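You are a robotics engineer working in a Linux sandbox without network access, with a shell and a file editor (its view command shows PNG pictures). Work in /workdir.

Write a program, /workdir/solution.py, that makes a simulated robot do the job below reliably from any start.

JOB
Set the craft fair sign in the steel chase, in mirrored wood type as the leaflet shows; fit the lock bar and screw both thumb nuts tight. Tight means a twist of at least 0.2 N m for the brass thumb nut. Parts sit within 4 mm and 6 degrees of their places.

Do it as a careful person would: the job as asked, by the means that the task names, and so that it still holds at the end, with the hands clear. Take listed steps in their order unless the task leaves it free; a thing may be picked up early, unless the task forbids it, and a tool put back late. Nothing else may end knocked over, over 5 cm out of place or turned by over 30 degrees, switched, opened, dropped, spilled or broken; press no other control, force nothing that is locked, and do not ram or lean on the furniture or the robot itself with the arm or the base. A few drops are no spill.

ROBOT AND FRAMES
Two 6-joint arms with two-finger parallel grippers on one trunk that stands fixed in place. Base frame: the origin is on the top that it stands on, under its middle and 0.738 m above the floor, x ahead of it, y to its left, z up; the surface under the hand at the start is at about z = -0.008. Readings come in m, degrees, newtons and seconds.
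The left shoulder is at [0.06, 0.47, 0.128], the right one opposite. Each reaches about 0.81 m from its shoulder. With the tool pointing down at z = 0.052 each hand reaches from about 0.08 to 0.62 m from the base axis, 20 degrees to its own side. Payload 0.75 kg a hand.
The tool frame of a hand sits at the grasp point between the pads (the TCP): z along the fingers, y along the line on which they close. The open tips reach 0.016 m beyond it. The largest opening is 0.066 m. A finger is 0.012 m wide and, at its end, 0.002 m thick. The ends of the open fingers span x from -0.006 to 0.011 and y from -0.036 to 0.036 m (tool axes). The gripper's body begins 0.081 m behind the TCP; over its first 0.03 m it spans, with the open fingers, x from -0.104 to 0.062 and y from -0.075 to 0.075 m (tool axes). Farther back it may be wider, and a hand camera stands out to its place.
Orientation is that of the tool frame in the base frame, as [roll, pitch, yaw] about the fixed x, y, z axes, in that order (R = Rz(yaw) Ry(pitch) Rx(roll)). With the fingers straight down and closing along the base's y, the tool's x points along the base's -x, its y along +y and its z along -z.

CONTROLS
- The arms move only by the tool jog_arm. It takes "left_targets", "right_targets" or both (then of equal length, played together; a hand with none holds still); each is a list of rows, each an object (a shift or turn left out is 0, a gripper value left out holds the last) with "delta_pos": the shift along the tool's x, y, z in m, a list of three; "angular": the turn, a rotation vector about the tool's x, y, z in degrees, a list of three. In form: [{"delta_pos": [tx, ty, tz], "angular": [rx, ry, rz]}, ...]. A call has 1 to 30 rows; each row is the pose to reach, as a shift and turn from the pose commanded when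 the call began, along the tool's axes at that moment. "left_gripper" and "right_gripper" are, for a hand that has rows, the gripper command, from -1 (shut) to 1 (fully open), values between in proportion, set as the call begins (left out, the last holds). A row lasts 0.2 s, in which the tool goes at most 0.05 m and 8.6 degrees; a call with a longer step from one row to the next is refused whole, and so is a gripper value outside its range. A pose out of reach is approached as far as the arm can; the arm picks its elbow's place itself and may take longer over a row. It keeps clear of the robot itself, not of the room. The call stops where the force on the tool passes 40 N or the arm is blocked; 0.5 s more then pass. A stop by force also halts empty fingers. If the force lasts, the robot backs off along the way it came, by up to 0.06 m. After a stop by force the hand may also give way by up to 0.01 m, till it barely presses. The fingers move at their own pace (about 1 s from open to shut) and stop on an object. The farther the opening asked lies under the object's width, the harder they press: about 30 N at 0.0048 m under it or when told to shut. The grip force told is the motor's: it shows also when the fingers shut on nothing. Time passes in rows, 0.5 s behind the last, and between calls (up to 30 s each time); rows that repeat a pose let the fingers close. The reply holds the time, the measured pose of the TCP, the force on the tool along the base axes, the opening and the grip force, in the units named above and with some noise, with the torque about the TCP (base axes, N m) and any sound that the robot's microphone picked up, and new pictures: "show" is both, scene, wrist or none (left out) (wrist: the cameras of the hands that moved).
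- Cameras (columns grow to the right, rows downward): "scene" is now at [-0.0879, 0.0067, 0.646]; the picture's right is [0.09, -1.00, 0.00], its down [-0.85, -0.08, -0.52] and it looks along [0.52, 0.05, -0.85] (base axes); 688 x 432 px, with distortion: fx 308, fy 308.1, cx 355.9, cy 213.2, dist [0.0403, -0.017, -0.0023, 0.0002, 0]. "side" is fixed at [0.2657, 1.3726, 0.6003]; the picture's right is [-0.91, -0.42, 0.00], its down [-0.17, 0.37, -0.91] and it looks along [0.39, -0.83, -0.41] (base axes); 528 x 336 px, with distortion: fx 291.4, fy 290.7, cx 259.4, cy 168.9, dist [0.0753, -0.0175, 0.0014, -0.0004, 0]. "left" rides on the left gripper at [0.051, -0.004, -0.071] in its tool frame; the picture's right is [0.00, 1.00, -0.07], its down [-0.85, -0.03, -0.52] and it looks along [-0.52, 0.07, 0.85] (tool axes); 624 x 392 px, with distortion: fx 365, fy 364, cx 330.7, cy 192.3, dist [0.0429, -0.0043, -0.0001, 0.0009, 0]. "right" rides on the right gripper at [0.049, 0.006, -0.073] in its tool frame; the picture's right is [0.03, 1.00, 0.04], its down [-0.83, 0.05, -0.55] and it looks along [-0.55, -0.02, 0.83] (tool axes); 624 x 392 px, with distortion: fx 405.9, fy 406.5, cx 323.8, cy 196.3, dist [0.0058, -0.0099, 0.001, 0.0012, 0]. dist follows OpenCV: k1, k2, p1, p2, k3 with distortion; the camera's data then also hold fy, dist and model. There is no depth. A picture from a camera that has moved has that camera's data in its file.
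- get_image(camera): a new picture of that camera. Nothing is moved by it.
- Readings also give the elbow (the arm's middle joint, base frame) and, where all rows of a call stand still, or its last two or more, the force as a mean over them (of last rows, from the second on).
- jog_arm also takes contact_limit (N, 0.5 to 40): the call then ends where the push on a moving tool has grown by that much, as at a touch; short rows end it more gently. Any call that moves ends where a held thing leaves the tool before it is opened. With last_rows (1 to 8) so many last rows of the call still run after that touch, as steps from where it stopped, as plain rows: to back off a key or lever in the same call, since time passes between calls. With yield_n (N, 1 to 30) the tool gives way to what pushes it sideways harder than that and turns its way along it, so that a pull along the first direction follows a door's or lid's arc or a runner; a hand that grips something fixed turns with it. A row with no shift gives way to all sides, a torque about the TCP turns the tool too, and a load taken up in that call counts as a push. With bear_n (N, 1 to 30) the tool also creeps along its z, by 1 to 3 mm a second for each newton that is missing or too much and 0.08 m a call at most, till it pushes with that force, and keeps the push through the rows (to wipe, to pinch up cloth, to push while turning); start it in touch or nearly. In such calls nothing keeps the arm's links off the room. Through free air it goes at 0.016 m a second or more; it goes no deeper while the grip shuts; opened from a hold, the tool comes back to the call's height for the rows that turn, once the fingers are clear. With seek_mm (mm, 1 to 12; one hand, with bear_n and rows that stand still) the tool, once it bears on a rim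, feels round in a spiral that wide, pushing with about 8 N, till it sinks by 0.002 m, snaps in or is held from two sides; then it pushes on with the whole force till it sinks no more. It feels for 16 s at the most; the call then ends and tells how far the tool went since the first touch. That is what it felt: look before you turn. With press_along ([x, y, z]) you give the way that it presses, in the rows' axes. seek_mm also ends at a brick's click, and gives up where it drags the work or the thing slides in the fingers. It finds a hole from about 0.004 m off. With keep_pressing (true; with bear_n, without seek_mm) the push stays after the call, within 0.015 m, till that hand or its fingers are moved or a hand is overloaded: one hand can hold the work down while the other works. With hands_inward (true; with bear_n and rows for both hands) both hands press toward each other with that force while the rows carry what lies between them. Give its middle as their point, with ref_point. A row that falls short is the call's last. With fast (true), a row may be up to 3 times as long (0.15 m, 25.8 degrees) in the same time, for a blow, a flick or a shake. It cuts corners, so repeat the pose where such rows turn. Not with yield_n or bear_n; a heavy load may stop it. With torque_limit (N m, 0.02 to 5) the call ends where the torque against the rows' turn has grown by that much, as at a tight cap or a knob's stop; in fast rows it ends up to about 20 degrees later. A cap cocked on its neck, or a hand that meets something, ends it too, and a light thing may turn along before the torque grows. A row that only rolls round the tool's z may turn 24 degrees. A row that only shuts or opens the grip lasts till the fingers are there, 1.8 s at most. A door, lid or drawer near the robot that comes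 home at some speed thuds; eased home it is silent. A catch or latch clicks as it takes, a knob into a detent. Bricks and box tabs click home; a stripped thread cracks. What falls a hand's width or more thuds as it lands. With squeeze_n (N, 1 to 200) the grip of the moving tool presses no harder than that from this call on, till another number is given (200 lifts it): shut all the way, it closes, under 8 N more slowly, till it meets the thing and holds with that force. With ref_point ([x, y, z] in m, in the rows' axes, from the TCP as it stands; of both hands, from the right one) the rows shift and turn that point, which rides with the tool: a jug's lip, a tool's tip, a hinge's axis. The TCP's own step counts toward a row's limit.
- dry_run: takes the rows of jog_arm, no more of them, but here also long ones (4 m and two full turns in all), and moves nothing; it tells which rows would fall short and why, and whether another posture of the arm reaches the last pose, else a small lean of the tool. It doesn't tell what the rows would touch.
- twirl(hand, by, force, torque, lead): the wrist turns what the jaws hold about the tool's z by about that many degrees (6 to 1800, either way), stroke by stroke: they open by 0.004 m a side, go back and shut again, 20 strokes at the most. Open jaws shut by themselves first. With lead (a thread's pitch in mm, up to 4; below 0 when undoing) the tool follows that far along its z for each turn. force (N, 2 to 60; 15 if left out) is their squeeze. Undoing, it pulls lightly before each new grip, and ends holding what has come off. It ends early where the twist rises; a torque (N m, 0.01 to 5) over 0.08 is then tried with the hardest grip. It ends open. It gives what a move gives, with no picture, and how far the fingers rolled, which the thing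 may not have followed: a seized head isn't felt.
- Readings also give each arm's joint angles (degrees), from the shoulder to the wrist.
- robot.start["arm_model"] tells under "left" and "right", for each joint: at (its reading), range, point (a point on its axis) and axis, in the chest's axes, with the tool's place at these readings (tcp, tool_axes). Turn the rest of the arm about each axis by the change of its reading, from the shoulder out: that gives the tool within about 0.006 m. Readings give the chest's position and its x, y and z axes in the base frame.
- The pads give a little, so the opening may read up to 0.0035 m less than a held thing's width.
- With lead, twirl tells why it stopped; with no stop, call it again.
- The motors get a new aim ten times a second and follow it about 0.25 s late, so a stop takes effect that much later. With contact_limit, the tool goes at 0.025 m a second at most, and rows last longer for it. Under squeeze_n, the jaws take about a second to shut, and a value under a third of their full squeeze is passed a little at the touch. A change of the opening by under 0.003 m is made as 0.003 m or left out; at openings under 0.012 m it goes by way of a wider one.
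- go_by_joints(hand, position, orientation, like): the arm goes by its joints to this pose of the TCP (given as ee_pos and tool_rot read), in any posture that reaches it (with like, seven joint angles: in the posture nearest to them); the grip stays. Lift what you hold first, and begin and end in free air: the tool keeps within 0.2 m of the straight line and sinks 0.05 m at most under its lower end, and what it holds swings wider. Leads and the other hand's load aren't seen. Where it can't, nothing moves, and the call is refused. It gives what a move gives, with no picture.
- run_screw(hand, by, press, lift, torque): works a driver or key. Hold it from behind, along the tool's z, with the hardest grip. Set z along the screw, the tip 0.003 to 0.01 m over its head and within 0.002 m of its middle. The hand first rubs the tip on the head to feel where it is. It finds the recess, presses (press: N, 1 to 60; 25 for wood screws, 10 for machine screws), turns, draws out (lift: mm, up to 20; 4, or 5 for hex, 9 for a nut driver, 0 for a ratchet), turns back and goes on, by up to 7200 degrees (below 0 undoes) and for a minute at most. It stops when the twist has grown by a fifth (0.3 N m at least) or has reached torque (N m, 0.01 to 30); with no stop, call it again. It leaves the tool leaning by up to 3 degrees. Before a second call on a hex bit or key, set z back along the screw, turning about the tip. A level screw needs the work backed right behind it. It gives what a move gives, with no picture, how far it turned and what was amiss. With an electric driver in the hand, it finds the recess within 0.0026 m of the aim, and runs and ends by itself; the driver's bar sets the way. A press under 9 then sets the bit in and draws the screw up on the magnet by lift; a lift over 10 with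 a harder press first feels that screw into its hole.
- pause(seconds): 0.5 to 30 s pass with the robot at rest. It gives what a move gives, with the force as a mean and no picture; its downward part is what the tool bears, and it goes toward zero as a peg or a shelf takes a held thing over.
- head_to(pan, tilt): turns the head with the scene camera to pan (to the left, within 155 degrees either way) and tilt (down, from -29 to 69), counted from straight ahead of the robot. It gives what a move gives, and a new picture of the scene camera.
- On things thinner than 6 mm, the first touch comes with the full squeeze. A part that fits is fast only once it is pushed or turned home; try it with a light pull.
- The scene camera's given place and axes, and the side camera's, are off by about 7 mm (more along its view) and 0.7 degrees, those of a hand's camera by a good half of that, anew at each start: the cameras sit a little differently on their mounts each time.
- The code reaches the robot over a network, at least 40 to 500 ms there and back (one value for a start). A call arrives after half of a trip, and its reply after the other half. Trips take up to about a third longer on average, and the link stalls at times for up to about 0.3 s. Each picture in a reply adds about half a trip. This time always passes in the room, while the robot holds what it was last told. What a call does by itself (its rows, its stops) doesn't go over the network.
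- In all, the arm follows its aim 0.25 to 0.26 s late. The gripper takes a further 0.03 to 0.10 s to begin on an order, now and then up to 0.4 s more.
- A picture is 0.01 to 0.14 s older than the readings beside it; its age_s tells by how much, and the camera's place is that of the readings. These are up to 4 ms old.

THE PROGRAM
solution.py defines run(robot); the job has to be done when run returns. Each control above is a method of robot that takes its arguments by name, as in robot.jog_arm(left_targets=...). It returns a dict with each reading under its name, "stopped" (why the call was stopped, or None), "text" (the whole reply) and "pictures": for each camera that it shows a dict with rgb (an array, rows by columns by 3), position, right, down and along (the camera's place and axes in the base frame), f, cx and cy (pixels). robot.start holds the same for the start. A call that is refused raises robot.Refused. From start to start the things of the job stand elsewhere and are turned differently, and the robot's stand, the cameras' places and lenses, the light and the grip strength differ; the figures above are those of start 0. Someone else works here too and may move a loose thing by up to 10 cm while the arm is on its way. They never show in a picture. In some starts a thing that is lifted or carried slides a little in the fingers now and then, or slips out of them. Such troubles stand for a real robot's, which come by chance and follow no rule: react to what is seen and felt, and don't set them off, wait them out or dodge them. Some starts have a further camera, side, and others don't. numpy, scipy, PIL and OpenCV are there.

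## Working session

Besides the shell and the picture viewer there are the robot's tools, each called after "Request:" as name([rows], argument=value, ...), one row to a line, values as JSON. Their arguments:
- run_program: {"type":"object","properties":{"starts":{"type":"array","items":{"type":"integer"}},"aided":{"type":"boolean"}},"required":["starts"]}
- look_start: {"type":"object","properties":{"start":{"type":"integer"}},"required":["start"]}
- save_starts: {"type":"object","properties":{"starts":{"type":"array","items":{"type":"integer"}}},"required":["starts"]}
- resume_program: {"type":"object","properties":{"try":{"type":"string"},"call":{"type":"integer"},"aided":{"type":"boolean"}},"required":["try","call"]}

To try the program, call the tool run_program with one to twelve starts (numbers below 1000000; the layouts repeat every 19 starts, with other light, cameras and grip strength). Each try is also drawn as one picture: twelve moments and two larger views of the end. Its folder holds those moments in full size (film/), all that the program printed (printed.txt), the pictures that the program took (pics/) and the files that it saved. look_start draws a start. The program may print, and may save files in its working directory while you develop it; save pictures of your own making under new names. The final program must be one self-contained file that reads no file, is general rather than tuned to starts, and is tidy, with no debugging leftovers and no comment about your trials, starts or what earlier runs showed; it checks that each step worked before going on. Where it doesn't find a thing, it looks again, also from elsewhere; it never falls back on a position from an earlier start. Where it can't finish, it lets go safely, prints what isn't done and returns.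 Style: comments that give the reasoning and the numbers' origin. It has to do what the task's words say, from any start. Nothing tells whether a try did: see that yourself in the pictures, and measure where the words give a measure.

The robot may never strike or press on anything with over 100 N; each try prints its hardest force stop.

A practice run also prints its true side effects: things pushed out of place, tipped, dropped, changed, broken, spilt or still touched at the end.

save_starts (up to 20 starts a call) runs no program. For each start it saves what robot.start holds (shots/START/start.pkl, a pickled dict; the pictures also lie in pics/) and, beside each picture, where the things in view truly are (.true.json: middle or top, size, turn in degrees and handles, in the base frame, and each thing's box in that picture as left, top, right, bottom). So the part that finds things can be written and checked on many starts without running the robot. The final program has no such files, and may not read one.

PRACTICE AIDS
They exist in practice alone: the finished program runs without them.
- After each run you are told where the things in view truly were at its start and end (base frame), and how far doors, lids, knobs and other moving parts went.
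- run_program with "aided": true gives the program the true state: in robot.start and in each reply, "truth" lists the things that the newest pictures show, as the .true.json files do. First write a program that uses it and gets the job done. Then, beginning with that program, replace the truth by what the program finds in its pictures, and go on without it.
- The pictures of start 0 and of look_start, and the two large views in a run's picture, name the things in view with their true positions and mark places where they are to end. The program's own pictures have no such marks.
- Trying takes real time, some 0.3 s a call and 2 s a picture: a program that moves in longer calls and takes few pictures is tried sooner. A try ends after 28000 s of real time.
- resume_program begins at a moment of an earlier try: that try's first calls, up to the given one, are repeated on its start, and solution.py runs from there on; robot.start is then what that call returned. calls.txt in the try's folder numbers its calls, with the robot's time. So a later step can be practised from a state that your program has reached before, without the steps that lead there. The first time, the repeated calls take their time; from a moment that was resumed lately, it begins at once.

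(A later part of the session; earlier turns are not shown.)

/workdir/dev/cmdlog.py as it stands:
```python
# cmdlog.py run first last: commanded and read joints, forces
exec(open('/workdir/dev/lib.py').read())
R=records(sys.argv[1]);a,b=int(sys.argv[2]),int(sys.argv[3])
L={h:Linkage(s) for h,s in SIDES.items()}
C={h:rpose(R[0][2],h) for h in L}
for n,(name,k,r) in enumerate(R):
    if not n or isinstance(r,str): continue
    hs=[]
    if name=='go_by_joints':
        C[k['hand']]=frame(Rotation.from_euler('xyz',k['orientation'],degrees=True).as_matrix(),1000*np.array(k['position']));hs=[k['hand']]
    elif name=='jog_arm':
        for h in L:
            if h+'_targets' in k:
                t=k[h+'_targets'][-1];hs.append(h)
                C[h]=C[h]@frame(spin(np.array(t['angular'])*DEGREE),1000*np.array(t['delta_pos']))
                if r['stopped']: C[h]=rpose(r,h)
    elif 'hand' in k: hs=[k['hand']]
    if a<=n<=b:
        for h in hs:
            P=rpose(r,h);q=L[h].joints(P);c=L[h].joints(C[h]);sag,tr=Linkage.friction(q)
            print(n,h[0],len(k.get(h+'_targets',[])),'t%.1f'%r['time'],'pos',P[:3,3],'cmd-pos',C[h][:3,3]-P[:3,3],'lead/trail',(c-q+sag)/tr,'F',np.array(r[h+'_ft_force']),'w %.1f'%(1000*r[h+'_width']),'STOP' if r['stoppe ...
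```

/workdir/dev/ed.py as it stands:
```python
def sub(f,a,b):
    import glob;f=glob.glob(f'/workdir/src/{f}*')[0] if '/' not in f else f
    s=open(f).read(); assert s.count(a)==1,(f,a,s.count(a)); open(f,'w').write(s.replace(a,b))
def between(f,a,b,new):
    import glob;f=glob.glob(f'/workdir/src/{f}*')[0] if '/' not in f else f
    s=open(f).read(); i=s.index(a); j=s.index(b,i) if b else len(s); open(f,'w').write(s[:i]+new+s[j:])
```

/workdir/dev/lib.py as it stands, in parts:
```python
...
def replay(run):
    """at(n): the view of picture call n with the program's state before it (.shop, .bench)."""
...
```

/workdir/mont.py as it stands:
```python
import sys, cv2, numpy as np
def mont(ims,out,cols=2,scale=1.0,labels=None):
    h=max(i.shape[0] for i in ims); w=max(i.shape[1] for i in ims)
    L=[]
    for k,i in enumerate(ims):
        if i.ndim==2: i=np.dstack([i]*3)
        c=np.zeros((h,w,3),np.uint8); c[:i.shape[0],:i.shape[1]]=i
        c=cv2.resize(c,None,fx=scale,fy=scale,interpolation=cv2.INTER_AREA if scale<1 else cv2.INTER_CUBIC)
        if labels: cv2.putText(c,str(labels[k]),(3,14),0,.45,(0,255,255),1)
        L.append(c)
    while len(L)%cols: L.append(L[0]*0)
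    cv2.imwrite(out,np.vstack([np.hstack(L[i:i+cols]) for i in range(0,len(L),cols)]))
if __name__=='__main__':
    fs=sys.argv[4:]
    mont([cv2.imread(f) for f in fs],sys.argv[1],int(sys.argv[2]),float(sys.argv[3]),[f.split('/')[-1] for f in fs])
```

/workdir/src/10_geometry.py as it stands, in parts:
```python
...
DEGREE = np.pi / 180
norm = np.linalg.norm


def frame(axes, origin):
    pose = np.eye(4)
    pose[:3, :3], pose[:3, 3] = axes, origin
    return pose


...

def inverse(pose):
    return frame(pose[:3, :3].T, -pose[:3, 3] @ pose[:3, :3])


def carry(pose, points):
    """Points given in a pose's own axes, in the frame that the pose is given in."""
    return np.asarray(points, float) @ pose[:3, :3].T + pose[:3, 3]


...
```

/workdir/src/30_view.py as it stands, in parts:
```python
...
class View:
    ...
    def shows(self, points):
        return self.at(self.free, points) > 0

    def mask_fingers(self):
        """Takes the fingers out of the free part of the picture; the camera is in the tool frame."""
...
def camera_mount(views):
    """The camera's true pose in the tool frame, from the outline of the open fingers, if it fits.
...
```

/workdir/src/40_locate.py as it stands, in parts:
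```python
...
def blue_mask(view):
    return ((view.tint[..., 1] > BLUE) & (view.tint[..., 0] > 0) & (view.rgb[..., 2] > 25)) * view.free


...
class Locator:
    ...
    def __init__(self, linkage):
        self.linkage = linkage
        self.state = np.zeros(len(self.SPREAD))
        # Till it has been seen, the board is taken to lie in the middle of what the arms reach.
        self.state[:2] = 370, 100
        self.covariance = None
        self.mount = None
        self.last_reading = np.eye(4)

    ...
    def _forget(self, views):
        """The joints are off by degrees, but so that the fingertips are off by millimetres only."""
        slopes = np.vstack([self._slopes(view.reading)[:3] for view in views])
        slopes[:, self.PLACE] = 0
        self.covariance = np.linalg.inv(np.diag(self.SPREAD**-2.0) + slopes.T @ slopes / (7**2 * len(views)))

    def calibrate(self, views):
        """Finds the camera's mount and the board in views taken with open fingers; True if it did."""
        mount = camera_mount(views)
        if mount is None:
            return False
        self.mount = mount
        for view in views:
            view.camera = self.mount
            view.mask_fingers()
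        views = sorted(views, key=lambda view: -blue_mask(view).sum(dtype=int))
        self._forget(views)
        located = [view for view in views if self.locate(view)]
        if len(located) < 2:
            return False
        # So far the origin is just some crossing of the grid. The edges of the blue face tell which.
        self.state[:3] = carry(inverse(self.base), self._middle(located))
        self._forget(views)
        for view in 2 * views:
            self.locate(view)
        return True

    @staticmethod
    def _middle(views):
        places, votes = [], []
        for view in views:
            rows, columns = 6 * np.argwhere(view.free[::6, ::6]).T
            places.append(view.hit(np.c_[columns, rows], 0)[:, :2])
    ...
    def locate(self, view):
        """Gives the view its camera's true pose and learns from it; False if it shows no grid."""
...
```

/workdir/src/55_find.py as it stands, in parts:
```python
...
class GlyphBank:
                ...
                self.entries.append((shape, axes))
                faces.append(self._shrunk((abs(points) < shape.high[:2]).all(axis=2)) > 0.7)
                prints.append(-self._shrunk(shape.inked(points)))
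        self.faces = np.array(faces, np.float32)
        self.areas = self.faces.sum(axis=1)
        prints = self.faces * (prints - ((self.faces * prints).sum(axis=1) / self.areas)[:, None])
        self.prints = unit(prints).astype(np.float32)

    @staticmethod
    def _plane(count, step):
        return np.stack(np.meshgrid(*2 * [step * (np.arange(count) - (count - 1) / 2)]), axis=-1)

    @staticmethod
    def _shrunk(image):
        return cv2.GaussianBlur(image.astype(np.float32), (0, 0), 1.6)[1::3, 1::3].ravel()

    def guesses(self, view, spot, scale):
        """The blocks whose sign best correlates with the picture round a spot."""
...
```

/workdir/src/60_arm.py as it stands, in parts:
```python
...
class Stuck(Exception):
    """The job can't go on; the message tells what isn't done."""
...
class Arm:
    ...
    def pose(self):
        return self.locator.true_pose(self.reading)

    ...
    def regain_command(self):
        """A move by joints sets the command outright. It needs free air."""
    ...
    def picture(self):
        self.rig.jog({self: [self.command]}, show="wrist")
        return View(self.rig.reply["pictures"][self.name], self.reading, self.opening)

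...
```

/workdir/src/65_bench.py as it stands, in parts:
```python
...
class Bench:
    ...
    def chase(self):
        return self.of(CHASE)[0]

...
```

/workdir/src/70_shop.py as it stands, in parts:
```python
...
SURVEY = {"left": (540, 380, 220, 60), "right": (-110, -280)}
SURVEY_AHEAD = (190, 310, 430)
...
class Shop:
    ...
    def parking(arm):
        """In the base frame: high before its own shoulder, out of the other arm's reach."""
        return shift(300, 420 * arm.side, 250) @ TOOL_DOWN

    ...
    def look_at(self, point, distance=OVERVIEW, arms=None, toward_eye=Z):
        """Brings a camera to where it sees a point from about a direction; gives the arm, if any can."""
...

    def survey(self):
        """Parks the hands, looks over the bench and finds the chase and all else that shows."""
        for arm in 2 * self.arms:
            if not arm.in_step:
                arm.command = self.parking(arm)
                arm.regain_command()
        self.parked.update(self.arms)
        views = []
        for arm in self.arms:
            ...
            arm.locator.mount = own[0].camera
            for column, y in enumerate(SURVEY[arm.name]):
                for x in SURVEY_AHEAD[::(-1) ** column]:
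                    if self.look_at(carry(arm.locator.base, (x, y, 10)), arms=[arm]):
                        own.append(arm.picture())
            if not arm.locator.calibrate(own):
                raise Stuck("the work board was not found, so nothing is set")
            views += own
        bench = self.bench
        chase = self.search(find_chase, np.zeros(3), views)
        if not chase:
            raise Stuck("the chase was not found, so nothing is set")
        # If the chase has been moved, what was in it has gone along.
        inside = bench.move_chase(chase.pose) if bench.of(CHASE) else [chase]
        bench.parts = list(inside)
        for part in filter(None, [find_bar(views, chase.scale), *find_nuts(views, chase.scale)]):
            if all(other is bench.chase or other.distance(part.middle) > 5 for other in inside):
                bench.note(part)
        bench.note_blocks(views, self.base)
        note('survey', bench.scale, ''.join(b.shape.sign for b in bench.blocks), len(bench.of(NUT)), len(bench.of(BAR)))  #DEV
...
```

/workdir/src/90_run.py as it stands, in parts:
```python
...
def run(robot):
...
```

View /workdir/v/a.png

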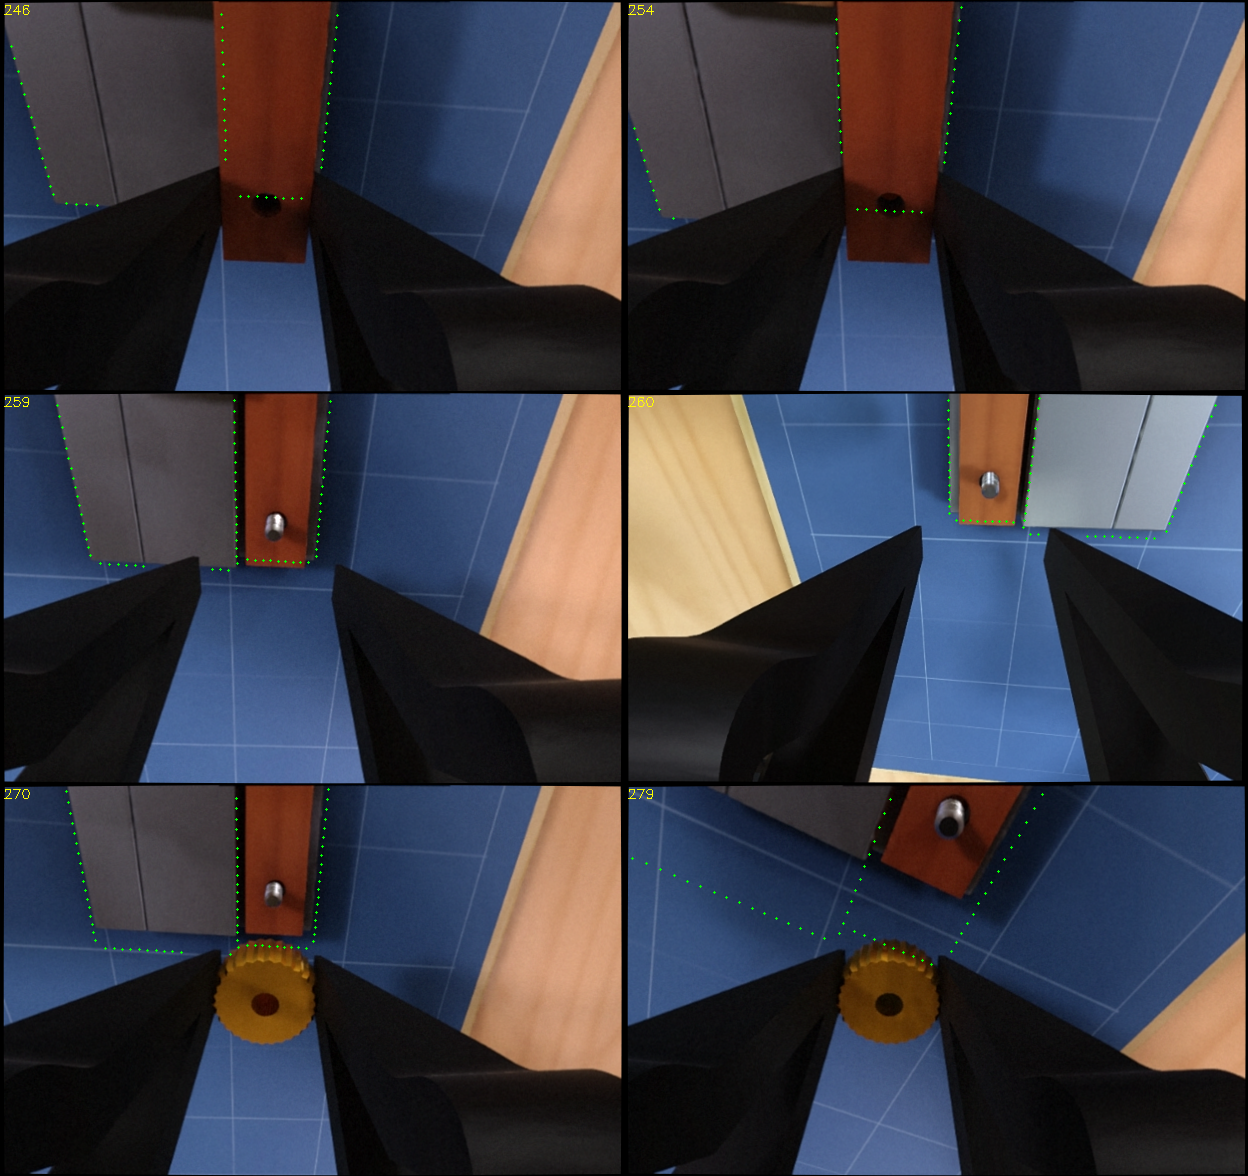

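```bash
cd /workdir && python3 - <<'E'
exec(open('dev/lib.py').read())
at=replay('019_start4')
for n in (223,246,259,270,279): print(n,np.linalg.det(at.shop(n).bench.chase.pose))
exec(open('dev/ed.py').read())
sub('10','''def inverse(pose):
    return frame(pose[:3, :3].T, -pose[:3, 3] @ pose[:3, :3])


''','')
sub('10','norm = np.linalg.norm\n','norm, inverse = np.linalg.norm, np.linalg.inv\n')
between('70','    def survey(self):','        bench = self.bench\n        chase =','''    def overview(self, arm):
        """Pictures of an arm's side of the bench. The first ones also calibrate its camera."""
        places = [(x, y, 10) for column, y in enumerate(SURVEY[arm.name]) for x in SURVEY_AHEAD[::(-1) ** column]]
        for aside in (0, 70, -70):
            views = [arm.picture() for place in carry(arm.locator.base, places) if self.look_at(place + aside * Y, arms=[arm])]
            if arm.locator.calibrate(views):
                return views
        raise Stuck("the work board was not found")

    def survey(self):
        """Parks the hands, looks over the bench and finds the chase and all else that shows."""
        for arm in 2 * self.arms:
            if not arm.in_step:
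                arm.command = self.parking(arm)
                arm.regain_command()
                self.parked.add(arm)
        for arm in self.arms:
            if arm.locator.mount is None:
                arm.locator.mount = arm.picture().camera
        views = [view for arm in self.arms for view in self.overview(arm)]
''')
sub('70','the chase was not found, so nothing is set','the chase was not found')
between('40','    def calibrate(self','    @staticmethod\n    def _middle','''    def calibrate(self, views):
        """Locates views taken with open fingers; True if that worked.

        The first time, the camera's mount and the board have to be found in them.
        """
        if not self.calibrated:
            if len(views) < 3 or (mount := camera_mount(views)) is None:
                return False
            self.mount = mount
            for view in views:
                view.camera = self.mount
                view.mask_fingers()
            views = sorted(views, key=lambda view: -blue_mask(view).sum(dtype=int))
            self._forget(views)
            located = [view for view in views if self.locate(view)]
            if len(located) < 2:
                return False
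            # So far the origin is just some crossing of the grid. The edges of the blue face tell which.
            self.state[:3] = carry(inverse(self.base), self._middle(located))
            self._forget(views)
            self.calibrated = True
        for view in 2 * views:
            self.locate(view)
        return True

''')
sub('40','''        self.mount = None
''','''        self.mount, self.calibrated = None, False
''')
E
cat > dev/sum.sh <<'E'
#!/bin/bash
# sum.sh run...: the notable lines of runs
for r in "$@"; do for d in /workdir/runs/$r; do echo "== $(basename $d) $(cat $d/printed.txt | cut -c1-150)"; grep -aE "GONE|PUT|MISS|search|  >|LOST|WAY|SLIP|REFUSED|None|False \[ ?0\.|survey|end:|Error|seated|on stud" $d/notes.txt | cut -c1-${W:-130}; done; done
E
chmod +x dev/sum.sh; dev/sum.sh 019_start0 | head -12;  awk '$1>=86 && $1<=97' runs/019_start4/notes.txt | cut -c1-120; python3 dev/cmdlog.py 019_start4 88 92;python3 dev/cmdlog.py 019_start4 284 291
```

```text
223 1.0000003912911537
246 1.0002852918832241
259 1.0077315172848837
270 1.0717748798350661
279 1.2311492974976816
== 019_start0 Not done: the work board was not found, so nothing is set. 7 of 10 blocks are not set, the lock bar is not on, and 2 of 2 thumb nuts are not tight.
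44 survey 0.99 CFIFATARR 2 1
124 search [-40.  74.   0.]
126 search [-84.  74.   0.]
128 search [-14. 142.   0.]
130 search [-84. 136.   0.]
133 search [-18. -16.   0.]
136 search [-158.   74.    0.]
138 search [-158.  156.    0.]
141 search [ 52. -40.   0.]
143 search [-68. 262.   0.]
146 search [-236.   74.    0.]
86   placed True [-1.12 -1.57 -0.    0.   -0.   -0.26]
86 move letter A [ 36. -76.  11.] 0 left True [-40.  70.   9.] tilt 10 10
91   down [-2.38  1.44 -4.42]
91   MISSED
93 move letter A [ 36. -76.  11.] 0 left True [-40.  70.   9.] tilt 10 10
97   down [-0.6   0.87 -2.16]
88 l 25 t230.8 pos [393.3 -12.8  79.6] cmd-pos [ 0.49 -2.55  9.94] lead/trail [ 0.22  0.58  0.24  1.21 -0.66 -2.52] F [-9.  11.7 -1.3] w 65.9 
89 l 1 t231.7 pos [393.3 -12.8  79.6] cmd-pos [ 0.49 -2.55  9.94] lead/trail [ 0.28  0.67 -0.18  0.99  0.07 -2.38] F [-9.1 12.2 -2.3] w 65.9 
90 l 2 t233.2 pos [393.4 -13.1  79.7] cmd-pos [ 0.39 -2.25  9.84] lead/trail [ 0.3   0.58  0.26  0.77 -0.36 -1.17] F [-2.7  4.9  0.1] w 46.1 
91 l 12 t236.2 pos [391.8 -10.5  29.9] cmd-pos [ 1.52 -3.7   8.31] lead/trail [ 0.25  0.73  0.3   0.9  -1.86 -1.47] F [-6.8  9.8  1. ] w 46.1 
92 l 2 t237.3 pos [391.7 -10.5  29.9] cmd-pos [ 1.62 -3.7   8.31] lead/trail [ 0.21  0.75  0.23  0.9  -1.81 -1.52] F [-6.   8.4  1.5] w 46.1 
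284 l 1 t693.4 pos [460.8  27.   80. ] cmd-pos [ 1.04 -3.64  9.49] lead/trail [ 0.54  1.17 -1.93  1.38  1.37 -0.43] F [-4.5  4.7  1.1] w 65.8 
285 l 2 t695.2 pos [460.7  27.1  79.8] cmd-pos [ 1.14 -3.74  9.69] lead/trail [ 0.4   1.14 -1.84  1.86  1.1  -0.67] F [-11.6  11.8  -1.5] w 35.8 
286 l 14 t698.7 pos [458.7  26.2  22. ] cmd-pos [ 0.44 -4.27  7.1 ] lead/trail [ 0.71  1.23 -1.24  2.38  1.22 -1.37] F [-1.5  1.9  2.7] w 35.8 
287 l 1 t699.5 pos [458.3  24.4  23.2] cmd-pos [ 1.41 -4.31  8.71] lead/trail [ 0.85  0.96 -0.71  0.84 -0.33 -0.22] F [-11.3  11.3  -0.2] w 35.8 
288 l 1 t700.4 pos [459.3  23.7  23.4] cmd-pos [ 2.63 -3.06 26.07] lead/trail [ 0.78 -1.36  2.   -1.96 -1.96  0.62] F [ 12.3 -11.7  -2.6] w 35.8 
289 l 1 t701.2 pos [459.6  25.7  24.4] cmd-pos [ 2.41 -4.32 26.44] lead/trail [ 0.79 -0.97  0.06 -0.31  0.55 -1.26] F [ 12.5 -13.1  -1.6] w 35.8 
290 l 1 t702.1 pos [459.9  24.9  25.6] cmd-pos [ 2.4  -6.07 25.96] lead/trail [ 0.88 -0.87  0.05  1.8  -1.08 -1.61] F [-0.3  1.5 -3.3] w 35.8 
291 l 2 t703.5 pos [460.6  22.3  27.2] cmd-pos [ 1.7  -3.47 24.36] lead/trail [ 0.89 -0.89  0.57 -0.88  0.48  1.92] F [ 12.5 -12.5   0.5] w 23.0 
```

```bash
cd /workdir && ls && wc -l src/* && cat build.sh && cat src/00_header.py src/10_geometry.py src/20_kinematics.py
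```

```text
build.sh
dev
exp
lay.py
mont.py
pics
runs
shots
solution.py
src
start0
v
    21 src/00_header.py
    92 src/10_geometry.py
    75 src/20_kinematics.py
   177 src/30_view.py
   201 src/40_locate.py
   257 src/50_parts.py
   327 src/55_find.py
   181 src/60_arm.py
   181 src/65_bench.py
   142 src/70_shop.py
   284 src/72_handle.py
   147 src/75_type.py
   118 src/80_bar.py
   131 src/85_nuts.py
    45 src/90_run.py
  2379 total
#!/bin/bash
# build.sh [extra files]: joins src/*.py (and development files) into solution.py; without extras, lines ending in #DEV are dropped
cd /workdir
python3 - "$@" <<'PY'
import glob,sys
parts=[open(f).read().strip('\n') for f in sorted(glob.glob('src/*.py'))+sys.argv[1:]]
t='\n\n\n'.join(parts)+'\n'
if len(sys.argv)==1: t=''.join(l for l in t.splitlines(True) if not l.rstrip().endswith('#DEV'))
open('solution.py','w').write(t)
PY
python3 -c "import ast;ast.parse(open('/workdir/solution.py').read())" && wc -l solution.py
"""Sets the craft fair sign: ten blocks of wood type, the lock bar and two thumb nuts.

The arms' readings are off by millimetres and degrees, the line of type has 3 mm of play and the
bar 0.3 mm. So all is measured with the hands' cameras against the grid printed on the work board:
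each picture tells where the hand truly is, and outlines fitted to the pictures tell where the
parts are, on the bench and in the fingers.

Lengths are in mm and poses are 4 x 4 matrices. Unless told otherwise they are in the board's
frame: origin in the middle of its top, x away from the robot, y to the left, z up.
"""

import contextlib
import copy
import functools
import itertools
from dataclasses import dataclass, field, replace

import cv2
import numpy as np
from scipy.ndimage import gaussian_filter1d
from scipy.spatial.transform import Rotation
# ------------------------------------------------------------------------------------------------
# Geometry
# ------------------------------------------------------------------------------------------------

X, Y, Z = np.eye(3)
DEGREE = np.pi / 180
norm, inverse = np.linalg.norm, np.linalg.inv


def frame(axes, origin):
    pose = np.eye(4)
    pose[:3, :3], pose[:3, 3] = axes, origin
    return pose


def shift(x, y, z):
    return frame(np.eye(3), (x, y, z))


def spin(vector):
    return cv2.Rodrigues(np.array(vector, float))[0]


def turn(axis, degrees):
    return frame(spin(axis * degrees * DEGREE), 0)


def carry(pose, points):
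    """Points given in a pose's own axes, in the frame that the pose is given in."""
    return np.asarray(points, float) @ pose[:3, :3].T + pose[:3, 3]


def moved(pose, offset):
    return frame(pose[:3, :3], pose[:3, 3] + offset)


def nudge(pose, step):
    """A step is a shift and a turn (radians) about the pose's own origin, in the parent's axes."""
    return frame(spin(step[3:6]) @ pose[:3, :3], pose[:3, 3] + step[:3])


def gap(start, end):
    """The step from one pose to another."""
    rotation = Rotation.from_matrix(end[:3, :3] @ start[:3, :3].T)
    return np.r_[end[:3, 3] - start[:3, 3], rotation.as_rotvec()]


def apart(one, other):
    """The distance and the angle, in degrees, between two poses."""
    step = gap(one, other)
    return norm(step[:3]), norm(step[3:]) / DEGREE


def unit(vectors):
    return vectors / np.maximum(norm(vectors, axis=-1, keepdims=True), 1e-12)


def angle(one, other):
    return np.arccos(np.clip(unit(one) @ unit(other), -1, 1)) / DEGREE


def aligned(pose, direction, wanted):
    """The pose turned the shortest way about its origin so that a direction becomes another."""
    return nudge(pose, np.r_[0, 0, 0, unit(np.cross(direction, wanted)) * angle(direction, wanted) * DEGREE])


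def box_distance(points, low, high):
    """How far points lie outside a box; negative inside."""
    beyond = np.maximum(low - points, points - high)
    return norm(np.maximum(beyond, 0), axis=-1) + np.minimum(beyond.max(axis=-1), 0)


def lattice(low, high, spacing):
    """Points that fill a box, its faces and corners included."""
    steps = [np.linspace(a, b, int(np.ceil((b - a) / spacing)) + 1) for a, b in zip(low, high)]
    return np.array(list(itertools.product(*steps)))


def sample_lines(lines, spacing):
    """Points along straight lines, clear of the corners, and the lines' directions there."""
    points, tangents = [], []
    for start, end in np.array(lines, float):
        count = max(1, int(norm(end - start) / spacing))
        points.append(np.linspace(start, end, count + 2)[1:-1])
        tangents.append(np.tile(unit(end - start), (count, 1)))
    return np.vstack(points), np.vstack(tangents)


def sample_circle(centre, radius, count):
    around = np.linspace(0, 2 * np.pi, count, endpoint=False)
    outward = np.c_[np.cos(around), np.sin(around), np.zeros(count)]
    return centre + radius * outward, np.cross(Z, outward)
# ------------------------------------------------------------------------------------------------
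# The arms' build
# ------------------------------------------------------------------------------------------------

# Link lengths as robot.start["arm_model"] gives them. Joints are counted from the shoulder out
# (waist, shoulder, elbow, forearm roll, wrist pitch, hand roll) and are in degrees.
UPPER_ARM = np.array([59.55, 0, 300])
FOREARM = 300
HAND = 199.7
# Inside the joints' ranges, and clear of the straight elbow and wrist, where the arm locks up.
JOINT_LOW = np.array([-165, -60, 30, -120, 20, -165])
JOINT_HIGH = np.array([165, 65, 165, 120, 119, 165])


class Linkage:
    """The ideal arm in the robot's base frame. Side is 1 for the left arm, -1 for the right."""

    def __init__(self, side):
        self.sense = -side
        self.shoulder = np.array([60, 470 * side, 128.0])

    def chain(self, joints):
        """The tool's pose, and each joint's axis and a point on it."""
        roll = self.sense * Z
        links = zip(joints, (roll, Y, Y, roll, Y, roll), (0 * Z, UPPER_ARM, FOREARM * Z, 0 * Z, 0 * Z, HAND * Z))
        rotation, place, axes, pivots = np.eye(3), self.shoulder, [], []
        for joint, axis, link in links:
            axes.append(rotation @ axis)
            pivots.append(place)
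            rotation = rotation @ spin(axis * joint * DEGREE)
            place = place + rotation @ link
        return frame(rotation, place), np.array(axes), np.array(pivots)

    def tool(self, joints):
        return self.chain(joints)[0]

    def joints(self, tool):
        """The joints for a pose, elbow up. A pose out of reach gives a straight elbow."""
        wrist = tool[:3, 3] - HAND * tool[:3, 2] - self.shoulder
        upper, crank = norm(UPPER_ARM), np.arctan2(UPPER_ARM[0], UPPER_ARM[2])
        bend = np.arccos(np.clip((wrist @ wrist - upper**2 - FOREARM**2) / (2 * upper * FOREARM), -1, 1))
        lean = np.arctan2(norm(wrist[:2]), wrist[2])
        lean -= np.arctan2(FOREARM * np.sin(bend), upper + FOREARM * np.cos(bend))
        waist = np.arctan2(wrist[1], wrist[0])
        rest = (spin(Z * waist) @ spin(Y * (lean + bend))).T @ tool[:3, :3]
        return np.degrees([
            self.sense * waist, lean - crank, bend + crank,
            self.sense * np.arctan2(rest[1, 2], rest[0, 2]),
            np.arccos(np.clip(rest[2, 2], -1, 1)),
            self.sense * np.arctan2(rest[2, 1], -rest[2, 0])])

    def loads(self, joints):
        """The torque of the arm's weight on each joint in N m, with some 8 N for each link."""
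        tool, axes, pivots = self.chain(joints)
        ends = np.vstack([pivots[1:4], tool[:3, 3]])
        levers = (ends[1:] + ends[:-1])[:, None] / 2 - pivots
        carried = np.arange(6) <= np.array([[1], [2], [4]])
        return ((np.cross(levers, -0.008 * Z) * axes).sum(axis=2) * carried).sum(axis=0)

    @staticmethod
    def friction(joints):
        """How far each joint sags from its command, and how far it trails it when it moves.

        Both are read minus commanded angles, fitted to the level reach of the two links in m.
        """
        upper = (spin(Y * joints[1] * DEGREE) @ UPPER_ARM)[0] / 1000
        fore = FOREARM / 1000 * np.sin((joints[1] + joints[2]) * DEGREE)
        sag = np.array([0, 2.8 * upper + 2.1 * fore, 1.4 * fore, 0, 0, 0])
        trail = np.array([0.18, 0.2 + 1.9 * abs(upper + fore / 2), 0.43, 0.17, 0.25, 0.17])
        return sag, trail


def joint_room(joints):
    """How many degrees are left to the nearest limit; negative beyond it."""
    return min((joints - JOINT_LOW).min(), (JOINT_HIGH - joints).min())
```

```bash
cd /workdir && cat src/30_view.py src/40_locate.py
```

```text
# ------------------------------------------------------------------------------------------------
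# Pictures, and fitting outlines to them
# ------------------------------------------------------------------------------------------------

# A finger in the tool frame, from its outline in the hand's pictures: the end of its pad runs
# between these two x at z = TIP, and its edges lead back from there in these directions.
TIP = 16
PAD_X = (-2.03, 7.62)
PAD_MIDDLE = sum(PAD_X) / 2
TIP_THICKNESS = 2.62
INNER_EDGE = np.array([-0.362, 0.101, -1])
OUTER_EDGE = np.array([0.2, 0.437, -1])


def finger_corners(opening, side):
    """The corners of one finger's outline as its camera sees it, from the outer edge to the inner."""
    outer = np.array([PAD_X[1], opening / 2 + TIP_THICKNESS, TIP])
    inner = np.array([PAD_X[0], opening / 2, TIP])
    corners = [outer + 30 * OUTER_EDGE, outer, outer - TIP_THICKNESS * Y, inner, inner + 40 * INNER_EDGE]
    return np.array(corners) * (1, side, 1)


def pick(image, pixels):
    """The image's values at an array of pixels (rows x columns x 2)."""
    pixels = pixels.astype(np.float32)
    return cv2.remap(image, pixels[..., 0], pixels[..., 1], cv2.INTER_LINEAR)


def disc(size):
    return cv2.getStructuringElement(cv2.MORPH_ELLIPSE, (size, size))


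class View:
    """A picture of a hand's camera, freed of distortion, with the readings that came with it."""

    def __init__(self, picture, reading, opening):
        self.reading, self.opening = reading, opening
        self.focal = np.array([picture["f"], picture.get("fy", picture["f"])])
        self.centre = np.array([picture["cx"], picture["cy"]])
        lens = np.vstack([np.c_[np.diag(self.focal), self.centre], Z])
        distortion = np.array(picture.get("dist", np.zeros(5)), float)
        raw = np.asarray(picture["rgb"], np.float32)
        self.rgb = cv2.undistort(raw, lens, distortion)
        inside = cv2.undistort(np.ones_like(raw[..., 0]), lens, distortion) > 0.99
        self.free = cv2.erode(inside.astype(np.uint8), disc(7), borderValue=0)
        axes = Rotation.from_matrix(np.c_[picture["right"], picture["down"], picture["along"]]).as_matrix()
        # In the tool frame at first, and in the board's once the picture has been located.
        self.camera = inverse(reading) @ frame(axes, 1000 * np.array(picture["position"]))

    @property
    def eye(self):
        return self.camera[:3, 3]

    def tint(self):
        """The logarithms of green and of blue over red, which light and shade leave alone."""
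        logarithm = np.log(cv2.GaussianBlur(self.rgb, (0, 0), 1.5) + 4)
        return logarithm[..., 1:] - logarithm[..., :1]

    def showing(self, rgb):
        """The same view with another image."""
        view = copy.copy(self)
        view.rgb = rgb.astype(np.float32)
        return view

    def project(self, points):
        local = (points - self.eye) @ self.camera[:3, :3]
        return local[..., :2] / np.maximum(local[..., 2:], 1) * self.focal + self.centre

    def rays(self, pixels):
        flat = (np.asarray(pixels) - self.centre) / self.focal
        return flat @ self.camera[:3, :2].T + self.camera[:3, 2]

    def hit(self, pixels, height):
        """Where the pixels' rays meet a level plane."""
        rays = self.rays(pixels)
        return self.eye + rays * (height - self.eye[2]) / np.minimum(rays[..., 2:], -1e-3)

    def at(self, image, points):
        return pick(image, self.project(np.atleast_2d(points))[:, None])[:, 0]

    def shows(self, points):
        return self.at(self.free, points) > 0

    def mask_fingers(self):
        """Takes the fingers out of the free part of the picture; the camera is in the tool frame."""
        for side in (1, -1):
            corners = self.project(finger_corners(self.opening, side))
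            corners[0] += 900 * unit(corners[0] - corners[1])
            corners[-1] += 900 * unit(corners[-1] - corners[-2])
            cv2.fillPoly(self.free, [corners.round().astype(np.int32)], 0)
            cv2.polylines(self.free, [corners.round().astype(np.int32)], True, 0, 9)

    def profiles(self, points, tangents, offsets):
        """The picture across an outline: its pixels, their normals (to its right) and the colours."""
        pixels = self.project(points)
        along = unit(self.project(points + 0.1 * tangents) - pixels)
        normals = along[:, ::-1] * (-1, 1)
        across = pixels[:, None] + offsets[:, None] * normals[:, None]
        return pixels, normals, np.mean([pick(self.rgb, across + k * along[:, None]) for k in (-1.5, 0, 1.5)], axis=0)

    def edges(self, points, tangents, rising, reach):
        """The best edge within so many pixels of each point: its pixel, normal and weight (0 to 1).

        Where rising is set, the picture has to get brighter toward the right of the outline.
        """
        offsets = np.arange(-reach - 2, reach + 2.01, 0.5)
        pixels, normals, colours = self.profiles(points, tangents, offsets)
        change = 2 * gaussian_filter1d(colours, 1.6, axis=1, order=1, mode="nearest")
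        steep = np.where(rising[:, None], change.sum(axis=2) / np.sqrt(3), norm(change, axis=2))
        merit = steep * np.exp(-0.5 * (offsets / reach) ** 2) * (abs(offsets) <= reach)
        merit *= pick(self.free, pixels[:, None] + offsets[:, None] * normals[:, None])
        offset, height = best_peaks(offsets, steep, merit)
        # At middle grey, grain makes steps of up to 1.5 levels a pixel, and from 6 on an edge counts
        # in full. In the shade less will do.
        height = height * 130 / (30 + np.clip(colours.mean(axis=(1, 2)), 0, 100))
        return pixels + offset[:, None] * normals, normals, np.clip((height - 1.5) / 4.5, 0, 1)

    def pulls(self, points, pixels, normals):
        """How many pixels points lie off their edges, and the pixels that a shift of 1 mm makes up."""
        local = (points - self.eye) @ self.camera[:3, :3]
        scaled = normals * self.focal
        slope = np.c_[scaled, -(scaled * local[:, :2]).sum(axis=1) / local[:, 2]] / local[:, 2:]
        return ((pixels - self.project(points)) * normals).sum(axis=1), slope @ self.camera[:3, :3].T


def best_peaks(offsets, curves, merit):
    """The place and height of each curve's peak of greatest merit; the height is 0 if it has none."""
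    left, middle, right = curves[:, :-2], curves[:, 1:-1], curves[:, 2:]
    merit = merit[:, 1:-1] * ((middle >= left) & (middle >= right))
    best = np.arange(len(curves)), merit.argmax(axis=1)
    between = (left - right)[best] / np.minimum((left - 2 * middle + right)[best], -1e-6) / 2
    place = offsets[best[1] + 1] + np.clip(between, -0.5, 0.5) * (offsets[1] - offsets[0])
    return place, middle[best] * (merit[best] > 0)


def robust_step(errors, slopes, weights, softness, stiffness, drift):
    """A least-squares step that gives little say to errors beyond softness (Cauchy weights).

    Stiffness holds the unknowns to their first guess, from which they have drifted so far. Returns
    the step and the information in the errors. Neighbouring points share their errors, so each
    counts as if it were three times as rough as it is.
    """
    step = np.zeros(len(drift))
    for _ in range(5):
        say = weights / (softness**2 + (errors - slopes @ step) ** 2) / 9
        information = (slopes.T * say) @ slopes
        step = np.linalg.solve(information + stiffness, (slopes.T * say) @ errors - stiffness @ drift)
    return step, information


def camera_mount(views):
    """The camera's true pose in the tool frame, from the outline of the open fingers, if it fits.

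    The given pose is off by some 4 mm and a third of a degree. The views have to show different
    things behind the fingers: in their upper quartile only the fingers stay dark and colourless.
    The first steps go by colour alone, as a lit facet of a finger makes an edge in the brightness.
    """
    stack = views[0].showing(np.percentile([view.rgb for view in views], 75, axis=0))
    colour = np.percentile([np.ptp(cv2.blur(view.rgb, (3, 3)), axis=2) for view in views], 75, axis=0)
    coloured = np.dstack(3 * [200 * np.clip(colour / np.median(colour), 0.25, 0.6)])
    given = stack.camera
    lines = []
    for side in (1, -1):
        corners = finger_corners(stack.opening, side)
        lines += [corners[k:k + 2][::side] for k in (0, 2, 3)]
    points, tangents = sample_lines(lines, 1.4)
    stiffness = np.diag(np.repeat([4, 0.3 * DEGREE], 3) ** -2.0)
    for reach in (60, 40, 30, 20, 12, 8, 5, 3, 2, 2):
        view = stack.showing(coloured) if reach > 3 else stack
        pixels, normals, weights = view.edges(points, tangents, np.ones(len(points), bool), reach)
        errors, slopes = view.pulls(points, pixels, normals)
        slopes = -np.c_[slopes, np.cross(points - view.eye, slopes)]
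        step, _ = robust_step(errors, slopes, weights, reach / 8, stiffness, gap(given, view.camera))
        stack.camera = nudge(stack.camera, step)
    note('mount', six(gap(given, stack.camera)), np.mean(weights * (abs(errors) < 1)) / np.mean(stack.shows(points)), np.median(abs(errors[weights > .5])))  #DEV
    return stack.camera if np.sum(weights * (abs(errors) < 1)) > 0.85 * np.sum(stack.shows(points)) else None
# ------------------------------------------------------------------------------------------------
# Where a hand truly is
# ------------------------------------------------------------------------------------------------

# The work board: half its size, half the size of its blue face, and the pitch of the grid, which
# has a crossing in the middle. The table lies one board's thickness lower.
BOARD = np.array([170, 430])
BLUE_FACE = np.array([164, 424])
PITCH = 50
TABLE = -12
# Blue over red (see View.tint) is over 0.35 on the board and under 0.15 on steel.
BLUE = 0.25


def blue_mask(view):
    return ((view.tint[..., 1] > BLUE) & (view.tint[..., 0] > 0) & (view.rgb[..., 2] > 25)) * view.free


def grid_pixels(view):
    """Pixels in the middle of thin bright lines on blue, and the lines' directions."""
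    blue = cv2.erode(blue_mask(view), disc(11)) > 0
    if not blue.any():
        return np.zeros((2, 0, 2))
    light = np.log(cv2.GaussianBlur(view.rgb @ np.float32([0.4, 0.45, 0.15]), (0, 0), 1.5) + 3)
    dx, dy = (cv2.Sobel(light, -1, *order, scale=1 / 8) for order in ((1, 0), (0, 1)))
    dxx, dxy, dyy = (cv2.Sobel(light, -1, *order, scale=1 / 4) for order in ((2, 0), (1, 1), (0, 2)))
    across = np.arctan2(cv2.GaussianBlur(-2 * dxy, (0, 0), 1), cv2.GaussianBlur(dyy - dxx, (0, 0), 1)) / 2
    nx, ny = np.cos(across), np.sin(across)
    bend = dxx * nx * nx + 2 * dxy * nx * ny + dyy * ny * ny
    crest = -(dx * nx + dy * ny) / np.minimum(bend, -1e-9)
    ridge = blue & (bend < -3.5 * np.median(abs(bend[blue]))) & (abs(crest) < 0.6)
    _, labels, sizes, _ = cv2.connectedComponentsWithStats(ridge.astype(np.uint8))
    ridge &= (sizes[:, 2:4].max(axis=1) >= 12)[labels]
    normals = np.c_[nx[ridge], ny[ridge]]
    return np.argwhere(ridge)[:, ::-1] + crest[ridge, None] * normals, normals[:, ::-1] * (-1, 1)


class Locator:
    """Turns an arm's readings into true poses: a Kalman filter that each picture corrects.

    Its state is the board's place (x, y, z, turn), each joint's offset, each joint's give under
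    load, a fixed step in the tool frame, and a local step for what these leave over, which fades
    as the hand moves on.
    """

    PLACE, OFFSETS, GIVE, FIXED, LOCAL = slice(0, 4), slice(4, 10), slice(10, 16), slice(16, 22), slice(22, 28)
    SPREAD = np.r_[60, 60, 8, 5 * DEGREE, [2.2] * 6, 0.01, 0.12, 0.25, 0.6, 0.6, 0.01,
                   np.repeat([1, 0.3 * DEGREE, 0.9, 0.25 * DEGREE], 3)]

    def __init__(self, linkage):
        self.linkage = linkage
        self.state = np.zeros(len(self.SPREAD))
        # Till it has been seen, the board is taken to lie in the middle of what the arms reach.
        self.state[:2] = 370, 100
        self.covariance = None
        self.mount, self.calibrated = None, False
        self.last_reading = np.eye(4)

    @property
    def base(self):
        """The pose of the robot's base frame."""
        return self._base(self.state)

    def _base(self, state):
        return inverse(frame(spin(Z * state[self.PLACE][3]), state[self.PLACE][:3]))

    def _kept(self, reading):
        distance, degrees = apart(self.last_reading, reading)
        return 0.98 * np.exp(-distance / 200 - degrees / 90)

    def true_pose(self, reading, state=None):
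        state = self.state if state is None else state
        joints = self.linkage.joints(reading)
        actual = joints + state[self.OFFSETS] + state[self.GIVE] * self.linkage.loads(joints)
        # Out of reach the ideal arm falls short of the reading; that remainder is kept.
        remainder = inverse(self.linkage.tool(joints)) @ reading
        tool = self._base(state) @ self.linkage.tool(actual) @ nudge(remainder, state[self.FIXED])
        return nudge(tool, self._kept(reading) * state[self.LOCAL])

    def reading_for(self, pose):
        reading = inverse(self.base) @ pose
        for _ in range(3):
            reading = reading @ inverse(self.true_pose(reading)) @ pose
        return reading

    def _slopes(self, reading):
        pose = self.true_pose(reading)
        steps = [gap(pose, self.true_pose(reading, self.state + change)) for change in np.diag(self.SPREAD / 100)]
        return np.transpose(steps) * 100 / self.SPREAD

    def _forget(self, views):
        """The joints are off by degrees, but so that the fingertips are off by millimetres only."""
        slopes = np.vstack([self._slopes(view.reading)[:3] for view in views])
        slopes[:, self.PLACE] = 0
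        self.covariance = np.linalg.inv(np.diag(self.SPREAD**-2.0) + slopes.T @ slopes / (7**2 * len(views)))

    def calibrate(self, views):
        """Locates views taken with open fingers; True if that worked.

        The first time, the camera's mount and the board have to be found in them.
        """
        if not self.calibrated:
            if len(views) < 3 or (mount := camera_mount(views)) is None:
                return False
            self.mount = mount
            for view in views:
                view.camera = self.mount
                view.mask_fingers()
            views = sorted(views, key=lambda view: -blue_mask(view).sum(dtype=int))
            self._forget(views)
            located = [view for view in views if self.locate(view)]
            if len(located) < 2:
                return False
            # So far the origin is just some crossing of the grid. The edges of the blue face tell which.
            self.state[:3] = carry(inverse(self.base), self._middle(located))
            self._forget(views)
            self.calibrated = True
        for view in 2 * views:
            self.locate(view)
        return True

    @staticmethod
    def _middle(views):
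        places, votes = [], []
        for view in views:
            rows, columns = 6 * np.argwhere(view.free[::6, ::6]).T
            places.append(view.hit(np.c_[columns, rows], 0)[:, :2])
            # Parts hide some of the board, so what isn't blue counts for less.
            votes.append(np.where(blue_mask(view)[rows, columns], 1, -0.5))
        places, votes = np.vstack(places), np.concatenate(votes)
        crossings = lattice((-300, -600, 0), (300, 600, 0), PITCH)
        return max(crossings, key=lambda middle: votes[(abs(places - middle[:2]) < BLUE_FACE).all(axis=1)].sum())

    def locate(self, view):
        """Gives the view its camera's true pose and learns from it; False if it shows no grid."""
        kept = self._kept(view.reading)
        self.last_reading = view.reading
        self.state[self.LOCAL] *= kept
        self.covariance[self.LOCAL] *= kept
        self.covariance[:, self.LOCAL] *= kept
        self.covariance[self.LOCAL, self.LOCAL] += (1 - kept**2) * np.diag(self.SPREAD[self.LOCAL] ** 2)

        view.camera = self.mount
        view.mask_fingers()
        expected, slopes = self.true_pose(view.reading), self._slopes(view.reading)
        doubt = slopes @ self.covariance @ slopes.T
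        found = self._match_grid(view, expected, doubt)
        if found:
            tool, information = found
            gain = self.covariance @ slopes.T
            for _ in range(3):
                self.state += gain @ np.linalg.solve(doubt, gap(self.true_pose(view.reading), tool))
            self.covariance -= gain @ information @ np.linalg.solve(np.eye(6) + doubt @ information, gain.T)
            self.covariance = (self.covariance + self.covariance.T) / 2
        view.camera = self.true_pose(view.reading) @ self.mount
        return bool(found)

    def _match_grid(self, view, expected, doubt):
        """The tool's pose that puts the lines in the picture on the grid, and how sure it is."""
        pixels, along = grid_pixels(view)
        if len(pixels) < 60:
            return None
        view.camera = expected @ self.mount
        across = abs(view.hit(pixels + along, 0) - view.hit(pixels, 0))[:, :2].argmin(axis=1)
        stiffness = np.linalg.inv(doubt)

        def refine(tool, hold, softnesses):
            for softness in softnesses:
                view.camera = tool @ self.mount
                points = view.hit(pixels, 0)
                points += np.eye(3)[across] * (PITCH * np.round(points / PITCH) - points)
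                normals = unit(view.project(points + np.eye(3)[1 - across]) - view.project(points))[:, ::-1] * (-1, 1)
                errors, slopes = view.pulls(points, pixels, normals)
                slopes = -np.c_[slopes, np.cross(points - tool[:3, 3], slopes)]
                step, information = robust_step(errors, slopes, 1, softness, hold, gap(expected, tool))
                tool = nudge(tool, step)
            return tool, information, np.mean(abs(errors) < 1.2)

        tool = nudge(expected, self._coarse_step(view, expected, doubt, pixels, across))
        tool = refine(tool, np.linalg.inv(4 * doubt + np.diag([900, 900, 0, 0, 0, 0])), (6, 3, 1))[0]
        cells = [moved(tool, cell) for cell in lattice((-PITCH, -PITCH, 0), (PITCH, PITCH, 0), PITCH)]

        def surprise(pose):
            return gap(expected, pose) @ stiffness @ gap(expected, pose)

        tool, information, share = refine(min(cells, key=surprise), stiffness, (0.7, 0.5))
        return (tool, information) if share > 0.6 and surprise(tool) < 100 else None

    @staticmethod
    def _coarse_step(view, expected, doubt, pixels, across):
        """Tries many tilts and heights and keeps that at which the lines repeat best at the pitch."""
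        steps = np.random.default_rng(0).multivariate_normal(np.zeros(6), 1.5 * doubt, 800)
        steps[:, :2] = 0
        rotations = Rotation.from_rotvec(steps[:, 3:]).as_matrix()
        some = slice(None, None, 1 + len(pixels) // 250)
        eyes = (rotations @ (view.eye - expected[:3, 3]) + expected[:3, 3] + steps[:, :3])[..., None]
        rays = rotations @ view.rays(pixels[some]).T
        places = (eyes - rays * eyes[:, 2:] / rays[:, 2:])[:, :2]
        beats = (np.exp(2j * np.pi * places / PITCH) * np.eye(2)[across[some]].T).sum(axis=2)
        best = abs(beats).sum(axis=1).argmax()
        return np.r_[-np.angle(beats[best]) * PITCH / (2 * np.pi), steps[best, 2:]]
```

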